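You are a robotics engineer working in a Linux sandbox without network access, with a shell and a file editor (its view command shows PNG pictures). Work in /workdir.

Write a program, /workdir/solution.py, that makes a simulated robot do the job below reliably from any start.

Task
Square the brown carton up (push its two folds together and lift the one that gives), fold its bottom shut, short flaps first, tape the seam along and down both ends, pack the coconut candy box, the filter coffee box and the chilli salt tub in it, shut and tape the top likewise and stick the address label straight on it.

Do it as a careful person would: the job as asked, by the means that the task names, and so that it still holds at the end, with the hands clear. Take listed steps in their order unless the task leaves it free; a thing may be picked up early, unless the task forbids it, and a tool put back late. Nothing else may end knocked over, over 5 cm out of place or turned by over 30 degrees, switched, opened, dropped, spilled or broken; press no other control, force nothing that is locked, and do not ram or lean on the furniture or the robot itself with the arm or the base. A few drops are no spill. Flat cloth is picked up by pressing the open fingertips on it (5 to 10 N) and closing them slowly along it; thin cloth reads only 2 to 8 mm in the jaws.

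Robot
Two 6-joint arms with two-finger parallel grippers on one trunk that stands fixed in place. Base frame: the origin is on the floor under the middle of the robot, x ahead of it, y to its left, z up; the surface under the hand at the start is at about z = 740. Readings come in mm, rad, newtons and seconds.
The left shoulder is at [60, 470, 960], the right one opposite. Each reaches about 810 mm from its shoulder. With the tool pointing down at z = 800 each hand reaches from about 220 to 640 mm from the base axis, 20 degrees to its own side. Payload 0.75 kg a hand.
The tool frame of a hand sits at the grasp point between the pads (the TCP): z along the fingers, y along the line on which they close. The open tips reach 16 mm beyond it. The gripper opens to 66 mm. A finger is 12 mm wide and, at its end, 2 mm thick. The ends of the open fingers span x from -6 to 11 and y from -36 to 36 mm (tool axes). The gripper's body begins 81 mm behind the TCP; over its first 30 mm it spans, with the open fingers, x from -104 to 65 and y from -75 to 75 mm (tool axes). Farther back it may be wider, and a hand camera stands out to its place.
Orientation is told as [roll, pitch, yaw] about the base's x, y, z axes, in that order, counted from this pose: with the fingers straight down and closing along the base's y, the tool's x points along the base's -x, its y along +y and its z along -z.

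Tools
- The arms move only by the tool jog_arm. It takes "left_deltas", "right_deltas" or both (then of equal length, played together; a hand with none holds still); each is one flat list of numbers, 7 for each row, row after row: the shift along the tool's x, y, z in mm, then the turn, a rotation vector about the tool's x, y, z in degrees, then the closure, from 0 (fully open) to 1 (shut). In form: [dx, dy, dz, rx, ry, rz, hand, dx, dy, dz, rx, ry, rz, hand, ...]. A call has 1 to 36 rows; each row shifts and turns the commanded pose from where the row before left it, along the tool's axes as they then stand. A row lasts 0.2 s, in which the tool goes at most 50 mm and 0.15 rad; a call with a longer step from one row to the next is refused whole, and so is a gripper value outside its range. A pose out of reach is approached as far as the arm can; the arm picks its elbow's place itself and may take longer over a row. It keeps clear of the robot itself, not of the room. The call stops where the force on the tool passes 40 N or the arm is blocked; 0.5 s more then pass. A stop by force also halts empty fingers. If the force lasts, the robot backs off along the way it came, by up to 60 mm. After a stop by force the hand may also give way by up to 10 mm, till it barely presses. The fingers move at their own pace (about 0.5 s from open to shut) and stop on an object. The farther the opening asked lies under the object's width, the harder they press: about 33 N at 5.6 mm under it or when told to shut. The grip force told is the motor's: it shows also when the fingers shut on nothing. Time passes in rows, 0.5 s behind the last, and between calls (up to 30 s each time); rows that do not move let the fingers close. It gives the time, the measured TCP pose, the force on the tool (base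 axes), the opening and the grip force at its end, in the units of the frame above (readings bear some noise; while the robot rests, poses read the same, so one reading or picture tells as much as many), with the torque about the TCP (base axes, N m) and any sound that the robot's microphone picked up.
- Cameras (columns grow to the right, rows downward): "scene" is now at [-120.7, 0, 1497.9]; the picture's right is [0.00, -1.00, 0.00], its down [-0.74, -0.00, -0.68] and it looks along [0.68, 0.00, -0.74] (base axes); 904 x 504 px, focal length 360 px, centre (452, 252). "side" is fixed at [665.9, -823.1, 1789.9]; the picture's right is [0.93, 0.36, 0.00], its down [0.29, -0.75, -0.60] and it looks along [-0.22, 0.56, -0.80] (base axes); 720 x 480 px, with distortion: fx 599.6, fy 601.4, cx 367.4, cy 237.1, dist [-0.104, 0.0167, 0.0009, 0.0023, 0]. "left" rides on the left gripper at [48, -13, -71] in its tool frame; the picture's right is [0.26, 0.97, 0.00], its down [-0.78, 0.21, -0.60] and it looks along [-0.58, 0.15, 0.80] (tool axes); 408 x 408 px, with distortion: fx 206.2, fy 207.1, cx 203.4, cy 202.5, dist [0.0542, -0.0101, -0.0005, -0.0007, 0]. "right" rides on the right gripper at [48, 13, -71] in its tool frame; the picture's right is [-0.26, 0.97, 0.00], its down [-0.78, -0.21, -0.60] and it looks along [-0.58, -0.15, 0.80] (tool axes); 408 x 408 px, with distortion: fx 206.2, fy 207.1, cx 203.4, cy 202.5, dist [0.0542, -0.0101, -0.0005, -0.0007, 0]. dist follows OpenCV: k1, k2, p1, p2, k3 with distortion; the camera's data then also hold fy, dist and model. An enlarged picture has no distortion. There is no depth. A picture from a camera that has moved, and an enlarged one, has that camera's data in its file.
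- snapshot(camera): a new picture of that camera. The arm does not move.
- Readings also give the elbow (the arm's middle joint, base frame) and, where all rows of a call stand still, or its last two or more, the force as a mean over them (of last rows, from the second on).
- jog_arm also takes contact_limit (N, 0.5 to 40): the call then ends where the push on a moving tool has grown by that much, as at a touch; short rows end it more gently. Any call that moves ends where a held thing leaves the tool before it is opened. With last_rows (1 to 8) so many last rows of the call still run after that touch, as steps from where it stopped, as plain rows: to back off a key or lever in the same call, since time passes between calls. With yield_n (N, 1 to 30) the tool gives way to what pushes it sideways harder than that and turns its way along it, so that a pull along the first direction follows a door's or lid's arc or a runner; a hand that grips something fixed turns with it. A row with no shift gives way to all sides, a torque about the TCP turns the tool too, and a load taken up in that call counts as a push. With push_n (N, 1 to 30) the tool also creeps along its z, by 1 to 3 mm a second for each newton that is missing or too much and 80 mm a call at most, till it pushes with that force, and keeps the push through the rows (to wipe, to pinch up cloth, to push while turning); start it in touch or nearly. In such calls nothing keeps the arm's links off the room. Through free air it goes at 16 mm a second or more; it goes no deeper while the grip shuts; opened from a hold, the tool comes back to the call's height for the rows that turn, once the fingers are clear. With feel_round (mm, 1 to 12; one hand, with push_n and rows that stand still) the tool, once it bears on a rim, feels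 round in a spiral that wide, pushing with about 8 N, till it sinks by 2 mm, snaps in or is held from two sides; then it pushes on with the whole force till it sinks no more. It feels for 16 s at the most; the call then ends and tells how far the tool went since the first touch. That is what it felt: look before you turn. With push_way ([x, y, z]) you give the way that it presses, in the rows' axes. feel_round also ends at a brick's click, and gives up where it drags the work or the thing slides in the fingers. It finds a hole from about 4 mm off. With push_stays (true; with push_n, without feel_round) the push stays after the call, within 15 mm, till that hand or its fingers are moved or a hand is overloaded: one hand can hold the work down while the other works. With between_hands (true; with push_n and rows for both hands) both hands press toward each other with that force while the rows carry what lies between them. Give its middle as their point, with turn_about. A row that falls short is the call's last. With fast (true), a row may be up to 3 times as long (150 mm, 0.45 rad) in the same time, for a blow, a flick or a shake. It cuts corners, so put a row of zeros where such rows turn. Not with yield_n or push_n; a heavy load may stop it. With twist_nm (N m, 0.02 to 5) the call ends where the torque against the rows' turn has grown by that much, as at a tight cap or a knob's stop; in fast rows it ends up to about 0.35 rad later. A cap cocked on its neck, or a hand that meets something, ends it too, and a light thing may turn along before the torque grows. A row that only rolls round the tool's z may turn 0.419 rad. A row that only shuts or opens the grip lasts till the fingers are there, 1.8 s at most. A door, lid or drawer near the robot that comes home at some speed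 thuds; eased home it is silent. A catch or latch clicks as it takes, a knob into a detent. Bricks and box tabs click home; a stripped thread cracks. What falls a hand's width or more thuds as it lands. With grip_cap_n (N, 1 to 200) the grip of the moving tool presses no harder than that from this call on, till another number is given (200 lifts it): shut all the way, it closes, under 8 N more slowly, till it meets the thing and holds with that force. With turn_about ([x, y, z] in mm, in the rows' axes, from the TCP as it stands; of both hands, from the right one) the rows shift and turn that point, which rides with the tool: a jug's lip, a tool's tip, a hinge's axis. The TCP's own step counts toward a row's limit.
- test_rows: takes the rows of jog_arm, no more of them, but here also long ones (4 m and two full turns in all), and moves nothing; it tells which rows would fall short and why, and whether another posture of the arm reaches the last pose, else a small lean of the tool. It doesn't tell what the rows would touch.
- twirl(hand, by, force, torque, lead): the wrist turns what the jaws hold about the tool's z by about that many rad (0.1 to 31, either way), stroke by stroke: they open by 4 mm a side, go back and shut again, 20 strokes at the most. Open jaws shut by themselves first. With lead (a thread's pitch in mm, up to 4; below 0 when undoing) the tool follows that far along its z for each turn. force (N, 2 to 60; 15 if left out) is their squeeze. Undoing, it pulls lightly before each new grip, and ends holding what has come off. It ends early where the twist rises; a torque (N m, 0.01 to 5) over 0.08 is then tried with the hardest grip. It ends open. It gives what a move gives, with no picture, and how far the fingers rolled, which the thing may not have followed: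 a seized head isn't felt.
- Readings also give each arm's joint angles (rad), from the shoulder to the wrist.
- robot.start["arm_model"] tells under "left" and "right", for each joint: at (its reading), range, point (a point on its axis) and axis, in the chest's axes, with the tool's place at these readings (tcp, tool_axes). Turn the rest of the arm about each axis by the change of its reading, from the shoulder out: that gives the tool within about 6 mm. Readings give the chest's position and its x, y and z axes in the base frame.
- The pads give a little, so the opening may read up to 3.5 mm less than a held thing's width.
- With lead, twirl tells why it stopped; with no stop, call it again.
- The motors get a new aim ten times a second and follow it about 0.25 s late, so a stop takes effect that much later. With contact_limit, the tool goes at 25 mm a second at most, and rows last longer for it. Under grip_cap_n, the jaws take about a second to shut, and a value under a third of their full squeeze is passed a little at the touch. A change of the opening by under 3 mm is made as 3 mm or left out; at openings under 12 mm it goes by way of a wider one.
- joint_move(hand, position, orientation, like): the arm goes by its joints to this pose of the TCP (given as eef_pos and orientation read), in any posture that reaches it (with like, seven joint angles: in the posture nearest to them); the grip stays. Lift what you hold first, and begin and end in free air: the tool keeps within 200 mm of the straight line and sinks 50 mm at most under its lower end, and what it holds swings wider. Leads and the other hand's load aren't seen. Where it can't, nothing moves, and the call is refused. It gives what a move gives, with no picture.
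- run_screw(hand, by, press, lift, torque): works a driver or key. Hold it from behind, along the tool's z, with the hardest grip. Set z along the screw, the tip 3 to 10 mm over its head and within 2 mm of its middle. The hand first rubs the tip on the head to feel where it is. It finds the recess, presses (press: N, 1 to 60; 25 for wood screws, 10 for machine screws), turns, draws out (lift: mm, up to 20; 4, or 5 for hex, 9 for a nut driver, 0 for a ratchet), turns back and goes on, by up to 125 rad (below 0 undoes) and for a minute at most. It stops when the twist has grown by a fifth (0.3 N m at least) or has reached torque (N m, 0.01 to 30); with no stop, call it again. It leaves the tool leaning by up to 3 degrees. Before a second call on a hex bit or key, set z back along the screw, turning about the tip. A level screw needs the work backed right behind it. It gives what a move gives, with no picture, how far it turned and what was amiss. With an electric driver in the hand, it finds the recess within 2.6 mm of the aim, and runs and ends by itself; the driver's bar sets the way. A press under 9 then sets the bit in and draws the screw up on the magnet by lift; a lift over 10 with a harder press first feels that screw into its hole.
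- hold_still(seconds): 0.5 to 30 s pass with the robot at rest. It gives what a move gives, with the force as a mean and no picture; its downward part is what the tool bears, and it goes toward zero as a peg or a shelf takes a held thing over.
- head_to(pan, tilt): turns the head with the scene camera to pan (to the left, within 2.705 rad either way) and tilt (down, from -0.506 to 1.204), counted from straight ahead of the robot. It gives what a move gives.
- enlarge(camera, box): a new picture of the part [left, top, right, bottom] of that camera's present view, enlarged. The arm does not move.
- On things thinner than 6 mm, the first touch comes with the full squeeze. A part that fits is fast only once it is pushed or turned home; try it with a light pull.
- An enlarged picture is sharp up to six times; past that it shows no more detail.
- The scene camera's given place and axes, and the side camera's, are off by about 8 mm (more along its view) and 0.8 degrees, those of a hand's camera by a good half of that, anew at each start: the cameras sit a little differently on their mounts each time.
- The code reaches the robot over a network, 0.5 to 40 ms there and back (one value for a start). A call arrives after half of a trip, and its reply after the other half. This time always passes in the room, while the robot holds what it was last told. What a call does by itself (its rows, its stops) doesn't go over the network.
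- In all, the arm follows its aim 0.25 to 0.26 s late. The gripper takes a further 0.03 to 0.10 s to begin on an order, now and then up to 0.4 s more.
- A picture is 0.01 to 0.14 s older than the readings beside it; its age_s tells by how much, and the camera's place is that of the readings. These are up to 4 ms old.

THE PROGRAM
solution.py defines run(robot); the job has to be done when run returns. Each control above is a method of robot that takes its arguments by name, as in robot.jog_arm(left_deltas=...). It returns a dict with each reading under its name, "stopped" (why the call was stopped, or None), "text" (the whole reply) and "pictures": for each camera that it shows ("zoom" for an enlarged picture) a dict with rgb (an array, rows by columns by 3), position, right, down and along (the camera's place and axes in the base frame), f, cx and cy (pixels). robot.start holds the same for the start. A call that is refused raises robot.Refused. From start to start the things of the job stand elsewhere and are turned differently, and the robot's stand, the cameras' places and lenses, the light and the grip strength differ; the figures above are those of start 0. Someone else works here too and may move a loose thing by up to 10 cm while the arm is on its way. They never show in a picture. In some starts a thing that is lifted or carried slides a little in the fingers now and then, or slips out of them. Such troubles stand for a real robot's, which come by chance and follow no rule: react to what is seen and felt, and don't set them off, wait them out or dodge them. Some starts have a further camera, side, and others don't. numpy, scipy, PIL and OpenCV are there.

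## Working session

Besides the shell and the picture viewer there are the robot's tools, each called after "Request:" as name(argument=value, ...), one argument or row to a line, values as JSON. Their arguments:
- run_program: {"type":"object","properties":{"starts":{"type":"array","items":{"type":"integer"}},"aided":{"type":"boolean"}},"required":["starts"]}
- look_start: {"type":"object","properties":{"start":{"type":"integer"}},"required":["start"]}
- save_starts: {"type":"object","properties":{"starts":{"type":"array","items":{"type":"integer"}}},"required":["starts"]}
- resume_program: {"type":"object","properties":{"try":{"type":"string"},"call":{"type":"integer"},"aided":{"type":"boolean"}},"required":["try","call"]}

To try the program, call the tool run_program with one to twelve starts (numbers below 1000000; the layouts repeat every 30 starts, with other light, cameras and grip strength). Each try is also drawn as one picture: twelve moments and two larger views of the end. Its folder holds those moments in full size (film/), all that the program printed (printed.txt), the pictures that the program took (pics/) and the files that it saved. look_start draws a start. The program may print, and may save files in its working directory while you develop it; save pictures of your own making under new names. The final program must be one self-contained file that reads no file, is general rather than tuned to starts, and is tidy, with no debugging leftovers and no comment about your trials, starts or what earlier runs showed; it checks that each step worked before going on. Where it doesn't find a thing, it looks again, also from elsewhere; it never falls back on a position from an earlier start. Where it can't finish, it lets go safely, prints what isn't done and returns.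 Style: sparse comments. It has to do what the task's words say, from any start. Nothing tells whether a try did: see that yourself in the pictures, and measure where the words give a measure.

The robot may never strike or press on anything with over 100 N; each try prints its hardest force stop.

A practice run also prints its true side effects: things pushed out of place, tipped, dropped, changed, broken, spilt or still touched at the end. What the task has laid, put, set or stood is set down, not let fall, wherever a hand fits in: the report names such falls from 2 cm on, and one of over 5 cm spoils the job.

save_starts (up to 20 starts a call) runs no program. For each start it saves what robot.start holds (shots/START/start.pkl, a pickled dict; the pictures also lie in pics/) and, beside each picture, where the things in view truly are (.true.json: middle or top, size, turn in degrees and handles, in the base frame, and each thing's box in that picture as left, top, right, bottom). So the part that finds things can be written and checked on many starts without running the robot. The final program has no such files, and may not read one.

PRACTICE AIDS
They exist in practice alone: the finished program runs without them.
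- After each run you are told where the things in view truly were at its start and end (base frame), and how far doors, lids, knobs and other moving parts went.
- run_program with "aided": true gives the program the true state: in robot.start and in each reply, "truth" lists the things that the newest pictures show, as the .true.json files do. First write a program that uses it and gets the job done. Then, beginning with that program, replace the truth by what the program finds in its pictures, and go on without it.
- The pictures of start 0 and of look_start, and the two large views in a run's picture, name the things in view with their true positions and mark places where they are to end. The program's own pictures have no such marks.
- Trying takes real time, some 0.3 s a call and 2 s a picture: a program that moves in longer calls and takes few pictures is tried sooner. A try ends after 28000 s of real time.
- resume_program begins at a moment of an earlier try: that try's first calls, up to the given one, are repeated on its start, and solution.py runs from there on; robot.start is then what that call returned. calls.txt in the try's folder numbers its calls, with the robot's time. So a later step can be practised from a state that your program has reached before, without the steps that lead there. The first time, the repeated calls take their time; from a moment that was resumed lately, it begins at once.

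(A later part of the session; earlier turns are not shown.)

```bash
cd /workdir; cat src/c_vision.py
```

```text
# ---------------------------------------------------------------- shapes

TABLE, WORK_Y = 740, -220
HALF_LENGTH, HALF_WIDTH, BOARD, FLAP = 110, 80, 3, 80
LONG_HINGE, SHORT_HINGE = 51, 47
STRAIGHT, SHUT = (0, 0, 0, 0), (90, 90, 90, 90)

GUN_HEIGHT = 769
GRIP, ROLLER = vec(-85, -17, 0), vec(140, -50, 0)
GUN_HANDLE = cuboid((-153, -23), (-28, -6), (-16, 16))
GUN_ROLL = cylinder(35, 9, 54, (-24, 24))
GUN_DISC = cylinder(35, 9, 33, (24,))
GUN_ROLLER = cylinder(140, -50, 12.5, (-26, 26))

LABEL_HEIGHT = 815
LABEL = cuboid((-57, 57), (-38, 38), (0,))

Good = namedtuple('Good', 'name colour length width height axis')
CANDY = Good('coconut candy box', 'green', 110, 50, 34, None)
COFFEE = Good('filter coffee box', 'red', 90, 52, 40, None)
TUB = Good('chilli salt tub', 'card', 54, 54, 46, 'z')
GOODS = CANDY, TUB, COFFEE

HAND_BODY = np.vstack([cuboid((-37, 20), range(-75, 76, 30), (-75, -97)), cuboid((-100, -70), (-22, 22), (-94,)),
                       cuboid((-113, 60), (-22, 22), (-117,)), cuboid((60,), (0,), (-75,)), cuboid((-35, 35), (-35, 35), (-140, -200))])
FINGER_SECTIONS = (0, 6, 2, 16), (-4, 9, 7, 6), (-8, 12, 12, -4), (-17, 20, 22, -27), (-27, 27, 26, -50)


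class Pose(namedtuple('Pose', 'P R')):
    def at(self, x, y, z):
        return self.P + self.R @ vec(x, y, z)

    def place(self, points):
        return self.P + points @ self.R.T

    @property
    def yaw(self):
        return heading(self.R[:, 1]) - 90


def on_its_side(good):
    return good._replace(width=good.height, height=good.width, axis=good.axis and 'y')


def good_shape(good):
    x, y, z = (vec(-.5, .5) * size for size in good[2:5])
    if good.axis == 'z':
        return cylinder(0, 0, x[1], z)
    return cylinder(0, 0, x[1], y) @ Rx(90) if good.axis else cuboid(x, y, z)


def carton_shape(corner, upper, lower):
    """The panels of the carton: y along its length, z along the tube; flaps in the order far, left, near, right."""
    across = vec(sin(corner), -cos(corner), 0) * HALF_WIDTH
    corners = [across - Y * HALF_LENGTH, across + Y * HALF_LENGTH, Y * HALF_LENGTH - across, -Y * HALF_LENGTH - across]
    panels = []
    for i, hinge in enumerate((LONG_HINGE, SHORT_HINGE) * 2):
        a, b = corners[i], corners[(i + 1) % 4]
        along = unit(b - a)
        out = vec(along[1], -along[0], 0)
        edge = np.array([a - along * 2, b + along * 2])
        panels.append(np.vstack([edge + Z * z + out * t for z in (hinge, -hinge) for t in (0, BOARD)]))
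        edge = np.array([a + along * 2, b - along * 2])
        for up, fold in ((Z, upper[i]), (-Z, lower[i])):
            way, face = up * cos(fold) - out * sin(fold), out * cos(fold) + up * sin(fold)
            panels.append(np.vstack([edge + up * hinge + way * r + face * t for r in (0, FLAP) for t in (0, BOARD)]))
    return np.array(panels)


def lying_shape(x, y, yaw, corner, tilt=0):
    """The carton on its side, by the middle of the wall that it lies on; tilt lifts it about its left fold."""
    R = Rz(yaw) @ Rx(-tilt)
    fold = vec(x, y, TABLE + BOARD) + Rz(yaw) @ Y * HALF_LENGTH
    centre = fold + R @ vec(0, -HALF_LENGTH - HALF_WIDTH * cos(corner), HALF_WIDTH * sin(corner))
    return Pose(centre, R @ Ry(-90)).place(carton_shape(corner, STRAIGHT, STRAIGHT))


def hand_points(way):
    fingers = [cuboid((back, front), vec(-1, 1) * (way.gap / 2 + thick), (z,)) for back, front, thick, z in FINGER_SECTIONS]
    return Pose(way.P - way.R @ TIP, way.R).place(np.vstack([*fingers, HAND_BODY]))


def clearance(points, blocks):
    """How near the points come to the blocks (pose, half sizes)."""
    beyond = [np.abs((points - pose.P) @ pose.R) - half for pose, half in blocks]
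    return min((np.linalg.norm(np.maximum(d, 0), axis=1) + np.minimum(d.max(1), 0)).min() for d in beyond)


def finger_shape(side, gap, length=1., margin=0.):
    tip = cuboid((-margin, 6 + margin), (-margin, 1 + margin), (16 + margin,))
    root = cuboid((-9 - margin, 14 + margin), (-margin, 9.5 + margin), (-8,))
    return (np.vstack([tip, tip + (root - tip) * length]) + Y * gap / 2) * vec(1, side, 1)


# ---------------------------------------------------------------- vision

def find_table_colour(rgb):
    """The table is the bluest thing in view."""
    logs = np.log(cv2.GaussianBlur(rgb.astype(np.float32), (0, 0), 1.5) + 4).reshape(-1, 3)
    logs = logs[logs[:, 2] > np.percentile(logs[:, 2], 80) - .6]
    blue = logs[:, 2] - logs[:, 0]
    return np.median(logs[blue > np.percentile(blue, 97) - .15], 0)


class Sight:
    """A picture with its camera; colours are judged against the blue of the table."""

    def __init__(self, picture, error, table_colour=None):
        self.rgb, self.picture = picture['rgb'], picture
        self.focal, self.centre = picture['f'], vec(picture['cx'], picture['cy'])
        self.table_colour, self.classes = table_colour, None
        self.correct(error)

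    def correct(self, error):
        axes = np.array([self.picture[k] for k in ('right', 'down', 'along')], float)
        self.origin, self.axes = vec(*self.picture['position']) + error[:3] @ axes, rot(error[3:]) @ axes

    def project(self, P):
        d = (P - self.origin) @ self.axes.T
        return self.centre + self.focal * d[..., :2] / d[..., 2:]

    def scale(self, P):
        return self.focal / ((P - self.origin) @ self.axes[2])

    def ground(self, u, z):
        ray = np.concatenate([(u - self.centre) / self.focal, np.ones_like(u[..., :1])], -1) @ self.axes
        return self.origin + ray * (z - self.origin[2]) / ray[..., 2:]

    def colour(self, *names):
        if self.classes is None:
            logs = np.log(cv2.GaussianBlur(self.rgb.astype(np.float32), (0, 0), .8) + 4)
            r, light, b = np.moveaxis(logs - self.table_colour, -1, 0)
            r, b = r - light, b - light
            red = (r > .55) & (b > np.interp(r, (.55, .72, 1.4), (-.42, -.7, -1.04)))
            white = (self.rgb.min(2) > 235) | (light > .25) & (b - r < -.28) & (r > .08) & (r < .4) & (b > -.36)
            card = ~red & ((r > .36) & (b < np.where(light > -.5, -.45, -.64)) | (light > .15) & (r > .15) & (b < -.36))
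            self.classes = {'table': ~white & (b - r > -.28) & (b > -.25) & (r > -.2), 'green': (r < .02) & (b < -.42),
                            'red': red, 'white': white, 'card': card, 'orange': card & (r > .74) & (b < -.95)}
        return np.any([self.classes[name] for name in names], 0)

    def tint(self, points):
        """The median hue about these points, whatever the light's strength."""
        u = self.project(points).astype(np.float32)[None]
        logs = np.log(cv2.remap(self.rgb, u[..., 0], u[..., 1], cv2.INTER_LINEAR)[0] + 4.)
        return np.median(logs[:, ::2] - logs[:, 1:2], 0)

    def blobs(self, mask, z, least):
        """Patches of at least that many mm2 at height z, largest first: (area, points on that plane)."""
        mask = cv2.morphologyEx(mask.astype(np.uint8), cv2.MORPH_OPEN, np.ones((3, 3)))
        found = []
        for contour in cv2.findContours(mask, cv2.RETR_EXTERNAL, cv2.CHAIN_APPROX_NONE)[0]:
            points = self.ground(contour[:, 0].astype(float), z)
            area = cv2.contourArea(points[:, :2].astype(np.float32))
            if area > least:
                found.append((area, points))
        return sorted(found, key=lambda blob: -blob[0])

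    def draw(self, parts, size=None, corner=0, zoom=1):
        """The silhouette of convex parts, in the picture or in a window of it."""
        mask = np.zeros(size or self.rgb.shape[:2], np.uint8)
        for part in parts:
            u = (self.project(part) - corner) * zoom
            cv2.fillConvexPoly(mask, cv2.convexHull((u * 16).astype(np.int32)), 1, cv2.LINE_8, 4)
        return mask.astype(np.float32)

    def share(self, parts, *names):
        """Which part of the silhouette has one of these colours."""
        mask = self.draw(parts)
        return float((mask * self.colour(*names)).sum() / max(mask.sum(), 1))

    def explained(self, parts, name):
        """Which part of the patches of that colour that it overlaps the silhouette covers."""
        mask = cv2.dilate(self.draw(parts), np.ones((7, 7))) > 0
        patches = cv2.connectedComponents(cv2.erode(self.colour(name).astype(np.uint8), np.ones((5, 5))))[1]
        return float(mask[np.isin(patches, patches[mask]) & (patches > 0)].sum()) / max(np.isin(patches, patches[mask & (patches > 0)]).sum(), 1)

    def fit(self, layers, starts, steps, rounds=5, doubt=None):
        """Find the parameters for which the silhouettes cover most of their own colours and least of others.

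        layers: (parameters -> convex parts, own colours, other colours). doubt: how far the parameters may
        lie from the start. Gives the parameters and how well they fit, 1 at best.
        """
        u = self.project(np.vstack([part for shape, _, _ in layers for s in starts for part in shape(*s)]))
        margin = 20 + .15 * np.ptp(u, axis=0).max()
        corner, extent = u.min(0) - margin, np.ptp(u, axis=0) + 2 * margin
        zoom = 360 / math.sqrt(extent.prod())
        size = tuple(int(n) for n in extent * zoom)
        weights = [cv2.warpAffine(self.colour(*own).astype(np.float32) - self.colour(*other),
                                  np.c_[np.eye(2), -corner] * zoom, size).ravel() for _, own, other in layers]

        def masks(x):
            return [self.draw(shape(*x), size[::-1], corner, zoom).ravel() for shape, _, _ in layers]

        def gain(x, start):
            total = sum(m @ w for m, w in zip(masks(x), weights))
            return total if doubt is None else total - 20 * (((x - start) / doubt) ** 2).sum()

        def climb(x, start, steps, rounds):
            best, moves = gain(x, start), list(np.diag(steps))
            for _ in range(rounds):
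                for _ in range(12):
                    origin = x
                    for move in moves + [None]:
                        move = x - origin if move is None else move
                        for sign in (1, -1):
                            while move.any() and (value := gain(x + sign * move, start)) > best:
                                x, best = x + sign * move, value
                    if x is origin:
                        break
                moves = [move / 2 for move in moves]
            return best, x, start

        steps = vec(*steps)
        _, x, start = max((climb(vec(*s), vec(*s), steps, 1) for s in starts), key=lambda o: o[0])
        x = climb(x, start, steps / 2, rounds - 1)[1]
        right, known, area = np.sum([(m @ w, m @ np.abs(w), m.sum()) for m, w in zip(masks(x), weights)], 0)
        return x, float(right / max(known, .3 * area, 1))

    def fingertips(self, way, reach):
        """Where the two fingertips of a hand at about `way` show: (side, pixel) for those seen clearly."""
        hand = Pose(way.P - way.R @ TIP, way.R)
        bright = cv2.GaussianBlur(self.rgb, (0, 0), 1).max(2).astype(np.float32)
        dark = 1 / (1 + np.exp((bright - .62 * min(np.percentile(bright, 70), 170)) / 6))
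        scale = self.scale(way.P)
        n, span = int(36 * scale), int(reach * scale)
        scores, expected = [], []
        for side in (1, -1):
            u = self.project(hand.at(TIP[0], side * way.gap / 2, TIP[2]))
            finger, halo, longer = (self.draw([hand.place(finger_shape(side, way.gap, *size))], (2 * n + 1,) * 2, u - n)
                                    for size in ((1, 0), (.9, 3.5), (1.8, 0)))
            halo *= 1 - longer
            patch = cv2.getRectSubPix(dark, (2 * (n + span) + 1,) * 2, tuple(u))
            scores.append(cv2.matchTemplate(patch, finger / finger.sum() - halo / halo.sum(), cv2.TM_CCORR))
            expected.append(u)
        slack = np.ones((int(8 * scale) | 1,) * 2, np.uint8)
        near = np.zeros_like(scores[0])
        near[cv2.minMaxLoc(sum(cv2.dilate(s, slack) for s in scores))[3][::-1]] = 1
        peaks = [cv2.minMaxLoc(s * cv2.dilate(near, slack)) for s in scores]
        return [(side, u + peak[3] - span) for side, u, peak in zip((1, -1), expected, peaks) if peak[1] > .78]


def middle(points):
    return vec(*cv2.minAreaRect(points[:, :2].astype(np.float32))[0])


def find_lying(sight, guess, free):
    """The carton on its side: x, y, yaw, corner angle, tilt; `free` says which of them are sought."""
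    def filled(x):
        full = vec(*guess[0])
        full[free] = x
        full[3] = np.clip(full[3], 0, 137)
        return full

    def shape(*x):
        return lying_shape(*filled(x))

    x, quality = sight.fit([(shape, ['card'], ['table'])], [vec(*g)[free] for g in guess], vec(8, 8, 4, 6, 3)[free])
    print(f'q{quality:.2f} e{sight.explained(shape(*x), "card"):.2f}', end=' ')  # DEV
    if quality < .9 or sight.explained(shape(*x), 'card') < .8:
        raise Failed('the carton is not seen lying on the table')
    return filled(x)


def find_flat(sight):
    for _, points in sight.blobs(sight.colour('card'), TABLE + 9, 40000):
        x, y = middle(points)
        guess = [(*(vec(x, y, 0) + Rz(yaw) @ Y * HALF_WIDTH)[:2], yaw, 2, 0) for yaw in (-50, -25, 0, 25, 50)]
        return find_lying(sight, guess, [0, 1, 2])[:3]
    raise Failed('the flat carton is not seen')


def fit_good(sight, good, starts, floor, others):
    def pose(x, y, yaw):
        return Pose(vec(x, y, floor + good.height / 2), Rz(yaw))

    layer = lambda *x: [pose(*x).place(good_shape(good))], [good.colour], others
    x, quality = sight.fit([layer], starts, (4, 4, 8 * (good.axis != 'z')))
    return pose(*x), quality


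def find_good(sight, good, ignored):
    """The good as it stands or lies, and its pose."""
    hidden = cv2.dilate(sight.draw(ignored), np.ones((11, 11))) > 0
    mask = cv2.morphologyEx((sight.colour(good.colour) & ~hidden).astype(np.uint8), cv2.MORPH_CLOSE, np.ones((5, 5)))
    options = []
    for area, outline in sight.blobs(mask, TABLE + good.height / 2, .4 * good.length * good.width):
        if area > 3 * good.length * good.width or good.axis and sight.share([outline], 'orange') < .03:
            continue
        patch = sight.draw([outline])
        for form, bonus in ((good, 0), (on_its_side(good), -.1)):
            starts = [(*middle(outline), yaw) for yaw in range(0, 180, 180 if form.axis == 'z' else 30)]
            pose, quality = fit_good(sight, form, starts, TABLE, ['table'])
            drawn = sight.draw([pose.place(good_shape(form))])
            common = (patch * drawn).sum()
            options.append((quality * common / patch.sum() * (common / drawn.sum()) ** .4 + bonus, form, pose))
    quality, form, pose = max(options, key=lambda o: o[0], default=(0, None, None))
    print('good', good.colour, vec(*[o[0] for o in options]).round(2), end=' ')  # DEV
    if quality < .72:
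        raise Failed(f'the {good.name} is not seen')
    return form, pose


def find_gun(sight):
    def pose(x, y, yaw):
        return Pose(vec(x, y, GUN_HEIGHT) - Rz(yaw) @ vec(35, 9, 0), Rz(yaw))

    def layer(part, own, others):
        return lambda *x: [pose(*x).place(part)], own, others

    layers = [layer(GUN_HANDLE, ['red'], ['table']), layer(GUN_ROLL, ['card', 'red'], ['table']), layer(GUN_DISC, ['red'], ['card'])]
    for area, outline in sight.blobs(sight.colour('red'), GUN_HEIGHT + 24, 1500):
        if area < 5000 and sight.share([cylinder(*middle(outline), 52, (GUN_HEIGHT + 24,))], 'card') > .3:
            x, quality = sight.fit(layers, [(*middle(outline), yaw) for yaw in range(-60, 91, 15)], (6, 6, 4))
            if quality > .85 and sight.share(layers[0][0](*x), 'red') > .25:
                return pose(*x)
    raise Failed('the tape gun is not seen')


def find_label(sight, z, wanted):
    mask = cv2.morphologyEx(sight.colour('white').astype(np.uint8), cv2.MORPH_CLOSE, np.ones((7, 7)))
    for area, outline in sight.blobs(mask, z, 5000):
        centre, size, angle = cv2.minAreaRect(outline[:, :2].astype(np.float32))
        if abs(max(size) - 114) < 14 and abs(min(size) - 76) < 10 and wanted(vec(*centre)):
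            return Pose(vec(*centre, z), Rz(wrap(angle + 90 * (size[1] > size[0]), 180)))
    raise Failed('the label is not seen')


def find_table_edge(sight):
    """The x of the table's near edge where the carton is worked on; the blue rim below it shows 20 mm nearer."""
    xs, ys = np.mgrid[150:450:2., -620:350:10.]
    u = sight.project(np.dstack([xs, ys, np.full_like(xs, TABLE)])).astype(np.float32)
    blue = cv2.remap(sight.colour('table').astype(np.uint8), u[..., 0], u[..., 1], cv2.INTER_NEAREST)
    solid = cv2.erode(blue, np.ones((5, 1), np.uint8))
    seen = solid.any(0)
    if seen.sum() < 20:
        raise Failed('the table is not seen')
    lines = [xs[solid.argmax(0), 0][seen] - slope * (ys[0, seen] - WORK_Y) for slope in np.linspace(-.2, .2, 41)]
    edges = max(lines, key=lambda e: (np.abs(e - np.percentile(e, 25)) < 4).sum())
    return float(np.percentile(edges, 25)) + 16
```

```bash
cd /workdir; cat src/e_erect.py src/f_close.py
```

```text
# ---------------------------------------------------------------- squaring the carton up

CRACKED, SQUARE = 10, 80


def see_lying(job, corners, free=(0, 1, 2, 3)):
    guess = [np.r_[job.lying[:3], corner, 0] for corner in corners]
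    job.lying = find_lying(job.rig.look(vec(job.lying[0], job.lying[1] - 40, TABLE + 60), 420), guess, list(free))
    print('lying', job.lying.round(1), truth_lying(job))  # DEV
    return Pose(vec(*job.lying[:2], TABLE), Rz(job.lying[2])), job.lying[3]


def at_folds(flat, force, angle, lean, radius=164):
    """The left fingertips at the left fold, the right ones at the right fold when its wall has risen by that angle."""
    anchor, P = flat.at(0, 113, 0), flat.at(0, -110 - radius * cos(angle), 1 + radius * sin(angle))
    return (Way(anchor, flat.R @ frame(vec(0, -sin(24), -cos(24)), -X), 0, flat.R @ vec(0, -force, -6)),
            Way(P, flat.R @ aimed(90, 90 - lean), 0, unit(anchor - P) * force))


def beside_folds(flat, by, z):
    return [Way(w.P + flat.R @ vec(0, by * s, z), w.R, 0) for w, s in zip(at_folds(flat, 0, 0, 28), (1, -1))]


def roomiest_place(job):
    def worth(P):
        flat = Pose(P, np.eye(3))
        outline = flat.place(cuboid(range(-131, 132, 26), (113, -274), (5,)))
        leaning = flat.place(cuboid(range(-131, 132, 26), (113,), (0,)))
        hands = *beside_folds(flat, 12, 0), chock(flat, 0, 12), chock(flat, 91), chock(flat, 91, 30, 1), *at_ends(Pose(P + Z * 127, flat.R), 130, 5, -90)
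        room = clearance(np.vstack([outline, *[leaning + (Y + Z) * d for d in (30, 60, 80)], *map(hand_points, hands)]), obstacles(job))
        return min(room, 20) - abs(P[1] + 130) / 20 - abs(P[0] - job.work[0] - 10) / 10

    xs = np.arange(max(335, job.edge + 80), 425, 10)
    return max((vec(x, y, TABLE) for x in xs for y in range(-220, -59, 5)), key=worth)


def make_room(job):
    """Slide the flat carton, under two fingertips, to where both folds can be got at."""
    rig, goal = job.rig, roomiest_place(job)
    print('goal', goal, [round(clearance(hand_points(w), obstacles(job))) for w in beside_folds(Pose(goal, np.eye(3)), 12, 0)])  # DEV

    def presses(pose, heights=(TABLE + 16,) * 2, force=ZERO):
        dip = np.interp(pose.P[1], (-200, -80), (52, 78))
        return (Way(pose.at(0, 80, heights[0] - TABLE), pose.R @ aimed(-60, dip), 0, force),
                Way(pose.at(0, -225, heights[1] - TABLE), pose.R @ aimed(45, 88), 0, force))

    for attempt in range(4):
        flat = see_flat(job)
        print('flat', job.lying.round(1), truth_lying(job))  # DEV
        if norm(flat.P - goal) < 12 + 6 * attempt and abs(flat.yaw) < 4 + 2 * attempt:
            return
        stations = [Pose(flat.P + (goal - flat.P) * u, Rz(flat.yaw * (1 - u))) for u in np.linspace(0, 1, 5)]
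        drag = unit(goal - flat.P) * 2.5
        rig.enter([raised(presses(flat), 95)] + [presses(station) for station in stations])
        rig.both(raised(presses(flat), 30))
        if norm(see_flat(job).P - flat.P) < 15:
            rig.both(presses(flat), presses(flat, force=-Z * 9), step=12)
            heights = rig.settle()
            print('settled', vec(*heights) - TABLE, lags(job))  # DEV
            rig.both(*[presses(station, heights, drag - Z * 9) for station in stations], step=12, turn=.05, hold=1)
            rig.both(raised(presses(stations[-1]), 10), step=15)
        rig.withdraw()
    raise Failed('the flat carton did not slide')


def crack(job):
    """Push the two folds together and lift the right one until the walls have parted."""
    rig, left = job.rig, job.left
    flat = see_flat(job)

    def pairs(*stages):
        return [at_folds(flat, *stage) for stage in stages]

    rig.enter([beside_folds(flat, 14, 130), beside_folds(flat, 14, 0), *pairs((0, 12, 4), (0, 66, 15))])
    rig.both(beside_folds(flat, 14, 45))
    if norm(see_flat(job).P - flat.P) > 8:
        raise Failed('the carton has been moved')
    rig.both(beside_folds(flat, 14, 12), step=15)
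    if not job.touches:
        touch_table(job)
        rig.both([Way(arm.now.P + Z * 3) for arm in rig.arms])
        flat = see_flat(job)
    rig.both(beside_folds(flat, 12, 2.5), beside_folds(flat, -2, 2), *pairs((10, 0, 28)), step=4)
    print('pushed', lags(job))  # DEV
    rig.both(*pairs((10, 12, 28)), step=10)
    for sweep in range(6):
        rig.both(*pairs(*[(16 + 2 * sweep, 12, lean) for lean in np.linspace(30, 4, 16)[::1 - sweep % 2 * 2]]), turn=.05)
        print('sweep', sweep, lags(job))  # DEV
        if left.now.P[1] < left.goal.P[1] - 18:
            break
        if see_lying(job, (2, 8, 15), range(5))[1] > 8:
            rig.both(*pairs((12, 25, 15), (8, 40, 15), (6, 55, 15), (5, 66, 15)), step=15, hold=8)
            print('top', lags(job), truth_lying(job))  # DEV
            rig.both(*pairs((5, 55, 15), (4, 40, 15), (3, 28, 15), (0, 24, 15, 185)), step=15)
            job.right.shift(flat.R @ vec(0, -20, 30))
            if see_lying(job, (2, 20, 35, 50))[1] < CRACKED:
                raise Failed('the carton fell flat again')
            return
    rig.both(*pairs((5, 0, 28)), beside_folds(flat, 14, 10), step=10)
    raise Failed('the folds did not give')


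def notch(wall, angle, beyond=0, push=0, down=0):
    """The right hand astride the raised fold, pushing it towards the left fold and down.

    The fingers open as the corner does, for their tips would not slide on it.
    """
    fold = wall.at(0, -113 - (160 + beyond) * cos(angle), 6 + (160 + beyond) * sin(angle))
    slope = max(angle, 58)
    upper, lower = wall.R @ Y * 42, wall.R @ vec(0, cos(slope), -sin(slope)) * 22
    R = frame(np.cross(upper - lower, wall.R @ X), wall.R @ -X)
    return Way(fold + (upper + lower) / 2, R, norm(upper - lower), unit(wall.at(0, HALF_LENGTH, 0) - fold) * push - Z * down)


def chock(wall, angle, away=0, up=0, push=0):
    """The left fingertips behind the left fold, leaning out of the way of its wall."""
    z = np.interp(angle, (62, 91), (1.5, 12))
    return Way(wall.at(0, 117 + away, z + up), wall.R @ aimed(-90, min(70, 147 - angle)) @ Rz(180), 40,
               wall.R @ vec(0, 1, .6 * (angle < 65)) * -push)


def square(job):
    """Raise the wall well past upright and keep it there a while, so that it springs back to square."""
    rig, left, right = job.rig, job.left, job.right
    rig.withdraw()
    wall, corner = see_lying(job, (job.lying[3],))
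    first = notch(wall, corner, 4)
    near = chock(wall, corner, 12, 14), first.moved(wall.R @ vec(0, -30, 15))
    rise = [(chock(wall, angle, push=push), notch(wall, angle, 0, push, down)) for angle, push, down in (
        (30, 10, 0), (42, 8, 0), (52, 6, 0), (62, 5, 1), (72, 5, 2), (82, 5, 2), (91, 5, 3), (91, 5, 14)) if angle > corner]
    upright = chock(wall, 91, 30, 1), notch(wall, 100, 0, 2, 15)
    over = [notch(wall, angle, 0, 1, down) for angle, down in ((112, 12), (124, 9), (136, 7))]
    back = [notch(wall, *stage).opened(62) for stage in ((122, 6), (110, 11), (95, 20), (85, 35), (75, 70))]
    rig.enter([raised(near, 80)] + rise + [upright])
    if norm(see_lying(job, (corner,))[0].P - wall.P) > 8:
        raise Failed('the carton has been moved')
    rig.both(near)
    rig.both((chock(wall, corner, 10, 2), first), (chock(wall, corner, push=3), first), step=7)
    rig.both(*rise[:-4], step=12) if rise[:-4] else 0  # DEV
    print('half', lags(job), truth_lying(job))  # DEV
    rise = rise[-4:]  # DEV
    rig.both(*rise, step=12)
    print('risen', lags(job), truth_lying(job))  # DEV
    rig.both(upright, step=12)
    print('upright', lags(job), truth_lying(job))  # DEV
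    left.go(chock(wall, 91, 45, 40), chock(wall, 91, 110, 110), step=20)
    left.park()
    right.go(over[0], step=12)
    print('past', lags(job))  # DEV
    if see_lying(job, (40, 70, 90, 112))[1] > 100:
        right.go(*over[1:], step=12)
        rig.wait(8)
        print('over', lags(job), truth_lying(job))  # DEV
        right.go(*back[:2], step=15)
    right.go(*back[2:], step=15)
    if see_lying(job, (25, 45, 75, 90, 105))[1] < SQUARE:
        raise Failed('the carton is not square')


def square_up(job):
    if not job.tries or see_lying(job, (2, 20, 45, 70, 95))[1] < CRACKED:
        make_room(job)
        crack(job)
    if job.lying[3] < SQUARE:
        square(job)


# ---------------------------------------------------------------- standing and turning the carton

INVERTED, UPRIGHT = TABLE + LONG_HINGE + FLAP, TABLE + LONG_HINGE + BOARD


def see_box(job, upper, corner=90):
    """Where the standing carton is; job.box holds the guess, `upper` the folds of its upper flaps."""
    z = job.box.P[2]
    lower = STRAIGHT if z == INVERTED else SHUT

    def shape(x, y, yaw, angle=corner):
        return Pose(vec(x, y, z), Rz(yaw)).place(carton_shape(angle, upper, lower))

    def find(sight):
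        count = 3 if corner else 4
        starts = [(*job.box.P[:2] + d, job.box.yaw, 90)[:count] for d in ((0, 0), (40, 0), (-40, 0), (0, 40), (0, -40))]
        x, quality = sight.fit([(shape, ['card'], ['table'])], starts, (8, 8, 4, 4)[:count])
        print('box', x.round(1), round(quality, 2), round(sight.explained(shape(*x), 'card'), 2), truth_box(job))  # DEV
        if quality < .88 or sight.explained(shape(*x), 'card') < .8:
            raise Failed('the standing carton is not seen')
        return x

    x = search(job.rig, find, job.box.P + Z * 20, 440)
    job.box = Pose(vec(*x[:2], z), Rz(x[2]))
    return job.box


def unmoved(job, upper):
    before = job.box
    box = see_box(job, upper)
    if norm(box.P - before.P) > 10 or abs(box.yaw - before.yaw) > 5:
        raise Failed('the carton has been moved')


def at_ends(pose, reach, dip, roll, gap=58):
    """Both hands before the end walls; roll turns them about the carton's length."""
    return tuple(Way(pose.at(0, s * reach, 0), pose.R @ Ry(roll) @ aimed(-90 * s, dip), gap) for s in (1, -1))


def squeezing(pair, force):
    towards = unit(pair[1].P - pair[0].P) * force
    return pair[0].pushing(towards), pair[1].pushing(-towards)


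def stand(job):
    """Squeeze the end walls and roll the carton on to its top flaps."""
    rig = job.rig
    wall, corner = see_lying(job, (job.lying[3],))
    start = wall.at(0, -127 * cos(corner), 127)
    end = vec(job.work[0] + 44, job.work[1], INVERTED)

    def held(u, reach=112, up=0, skew=5):
        return at_ends(Pose(start + (end - start) * u + Z * up, Rz(wall.yaw * (1 - u))), reach, skew, 90 * u - 90)

    carry = [held(0, up=60)] + [held(u, up=90) for u in np.linspace(0, 1, 7)[1:]]
    rig.withdraw()
    rig.enter([held(0, 170, 110, 18), held(0, 140)] + carry + [held(1, 170, 40)])
    if norm(see_lying(job, (corner,))[0].P - wall.P) > 10:
        raise Failed('the carton has been moved')
    rig.both(held(0, 145, 20), held(0, 130))
    rig.both(held(0), squeezing(held(0), 16), step=10, hold=1)
    print('squeeze', lags(job), truth_box(job))  # DEV
    rig.both(*[squeezing(pair, 16) for pair in carry], step=20, turn=.1)
    print('rolled', lags(job), truth_box(job))  # DEV
    rig.both(squeezing(held(1, up=-6), 16), step=10, hold=1)
    print('down', lags(job), truth_box(job))  # DEV
    rig.both(held(1, up=-6), held(1, 125, -6), step=8)
    rig.both(held(1, 190, 60))
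    job.box = Pose(vec(*job.work[:2], INVERTED), np.eye(3))
    see_box(job, STRAIGHT, None)


# ---------------------------------------------------------------- folding the flaps

LID = LONG_HINGE + BOARD


def on_flap(box, out, angle, radius, aside=ZERO):
    """A point on the outside of the upper flap whose wall faces `out`."""
    hinge = out * vec(HALF_WIDTH, HALF_LENGTH, 0) + Z * (LONG_HINGE if out[0] else SHORT_HINGE)
    return box.at(*hinge + (Z * cos(angle) - out * sin(angle)) * radius + (out * cos(angle) + Z * sin(angle)) * BOARD + aside)


def fold_short_flaps(job):
    rig, box = job.rig, job.box

    def pair(angle, radius, force=0):
        dip = 20 + max(0, angle - 20) / 4
        return tuple(Way(on_flap(box, Y * s, angle, radius), box.R @ aimed(-90 * s, dip), 60,
                         box.R @ vec(0, s * cos(angle), sin(angle)) * -force) for s in (1, -1))

    fold = [pair(0, 62), pair(20, 62, 3), pair(40, 62, 3), pair(60, 50, 3), pair(80, 50, 3), pair(100, 50, 3)]
    rig.enter([pair(-45, 95), pair(-15, 65)] + fold)
    unmoved(job, STRAIGHT)
    rig.both(pair(-15, 65))
    rig.both(*fold, step=12)
    rig.wait(3)
    print('shorts', lags(job), truth_box(job))  # DEV
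    short = max(arm.now.P[2] - arm.goal.P[2] for arm in rig.arms)
    rig.both(pair(70, 50), pair(30, 62), pair(-20, 80), step=20)
    if short > 12:
        raise Failed('the short flaps did not go down')


def crease(job):
    """Pinch the right short flap against its wall, so that it stays level by itself."""
    right, box = job.right, job.box

    def way(lean, depth, inside, gap=OPEN):
        return Way(box.at(0, inside - HALF_LENGTH - 1, SHORT_HINGE - depth), box.R @ frame(vec(0, sin(lean), -cos(lean)), -X), gap)

    down = [way(5, -95, 25), way(5, -45, 25), way(5, 0, 22), way(15, 20, 20), way(20, 32, 16, 60)]
    right.enter(down)
    right.go(*down[1:], step=14)
    right.go(way(20, 32, 12, 40), way(20, 32, 12, 18), hold=3)
    job.rig.wait(5)
    print('crease', lags(job), truth_box(job))  # DEV
    pinched = right.gap
    right.go(way(20, 32, 16), hold=2)
    right.go(*down[-2::-1], step=20)
    if pinched > 28:
        raise Failed('the short flap did not crease')


def holding_flaps(box, height=0):
    return Way(box.at(0, 78, LID + height), box.R @ aimed(-90, 30), OPEN)


def fold_long_flaps(job):
    """The left hand, astride the near flap, keeps the left short flap level until the far flap lies on it."""
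    rig, left, right, box = job.rig, job.left, job.right, job.box

    def astride(y, z, gap=56):
        return Way(box.at(-68, y, SHORT_HINGE + z), box.R @ aimed(-90, 25), gap)

    def far(angle, radius, force=0):
        return Way(on_flap(box, X, angle, radius, Y * 20), box.R @ aimed(110, 46), 0,
                   box.R @ vec(cos(angle), 0, sin(angle)) * -force)

    def near(angle, radius, force=0):
        return Way(on_flap(box, -X, angle, radius, Y * 78 + X * OPEN / 2), box.R @ aimed(-90, 30), OPEN,
                   box.R @ vec(-cos(angle), 0, sin(angle)) * -force)

    fold = [(0, 66, 0), (15, 66, 5), (40, 62, 5), (65, 54, 5), (90, 47, 8)]
    right.enter([far(-20, 110), far(-20, 72)] + [far(*f) for f in fold])
    pin = astride(76, 0, 40)
    left.go(astride(150, 70), astride(80, 62))
    left.go(astride(76, 0), pin, pin.pushing(-Z * 12), step=12, hold=1)
    print('pin', lags(job), truth_box(job))  # DEV
    right.go(far(-20, 72))
    rig.both(*[(pin.pushing(box.R @ X * force * cos(angle) - Z * 12), far(angle, radius, force))
               for angle, radius, force in fold], step=12, hold=1)
    print('far', lags(job), truth_box(job))  # DEV
    if right.now.P[2] - right.goal.P[2] > 12:
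        right.go(far(40, 66), far(-5, 75), far(-20, 110), step=15)
        left.go(pin, astride(76, 30, 44), astride(78, 66, 44), astride(150, 70), step=15)
        raise Failed('the far long flap did not go down')
    left.go(pin, astride(76, 30, 44), astride(78, 66, 44), step=15)
    job.folded = True
    rig.both(*[(near(angle, radius, force), far(*fold[-1]).pushing(box.R @ X * -force * cos(angle) - Z * 10))
               for angle, radius, force in fold], step=12, hold=1)
    print('near', lags(job), truth_box(job))  # DEV
    left.go(holding_flaps(box).pushing(-Z * 14))
    right.go(far(*fold[-1][:2]), far(60, 70), far(60, 70).moved(vec(0, -140, 50)))
    print('held', lags(job), truth_box(job))  # DEV


def hold_flaps(job):
    """Press both long flaps down from above, unless the left hand is on them already."""
    left = job.left
    if left.parked:
        box = see_box(job, (70, 90, 70, 90))
        left.enter([holding_flaps(box, 80).moved(Y * 100), holding_flaps(box, 70), holding_flaps(box)])
        left.go(holding_flaps(box, 70))
        left.go(holding_flaps(box), holding_flaps(box).pushing(-Z * 14), step=10, hold=1)
    if left.now.P[2] - left.goal.P[2] > 10:
        raise Failed('the long flaps do not lie flat')


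def shut(job):
    if not job.folded:
        see_box(job, STRAIGHT)
        fold_short_flaps(job)
        see_box(job, (0, 55, 0, 55))
        crease(job)
        see_box(job, (0, 55, 0, 90))
        fold_long_flaps(job)
    hold_flaps(job)
```

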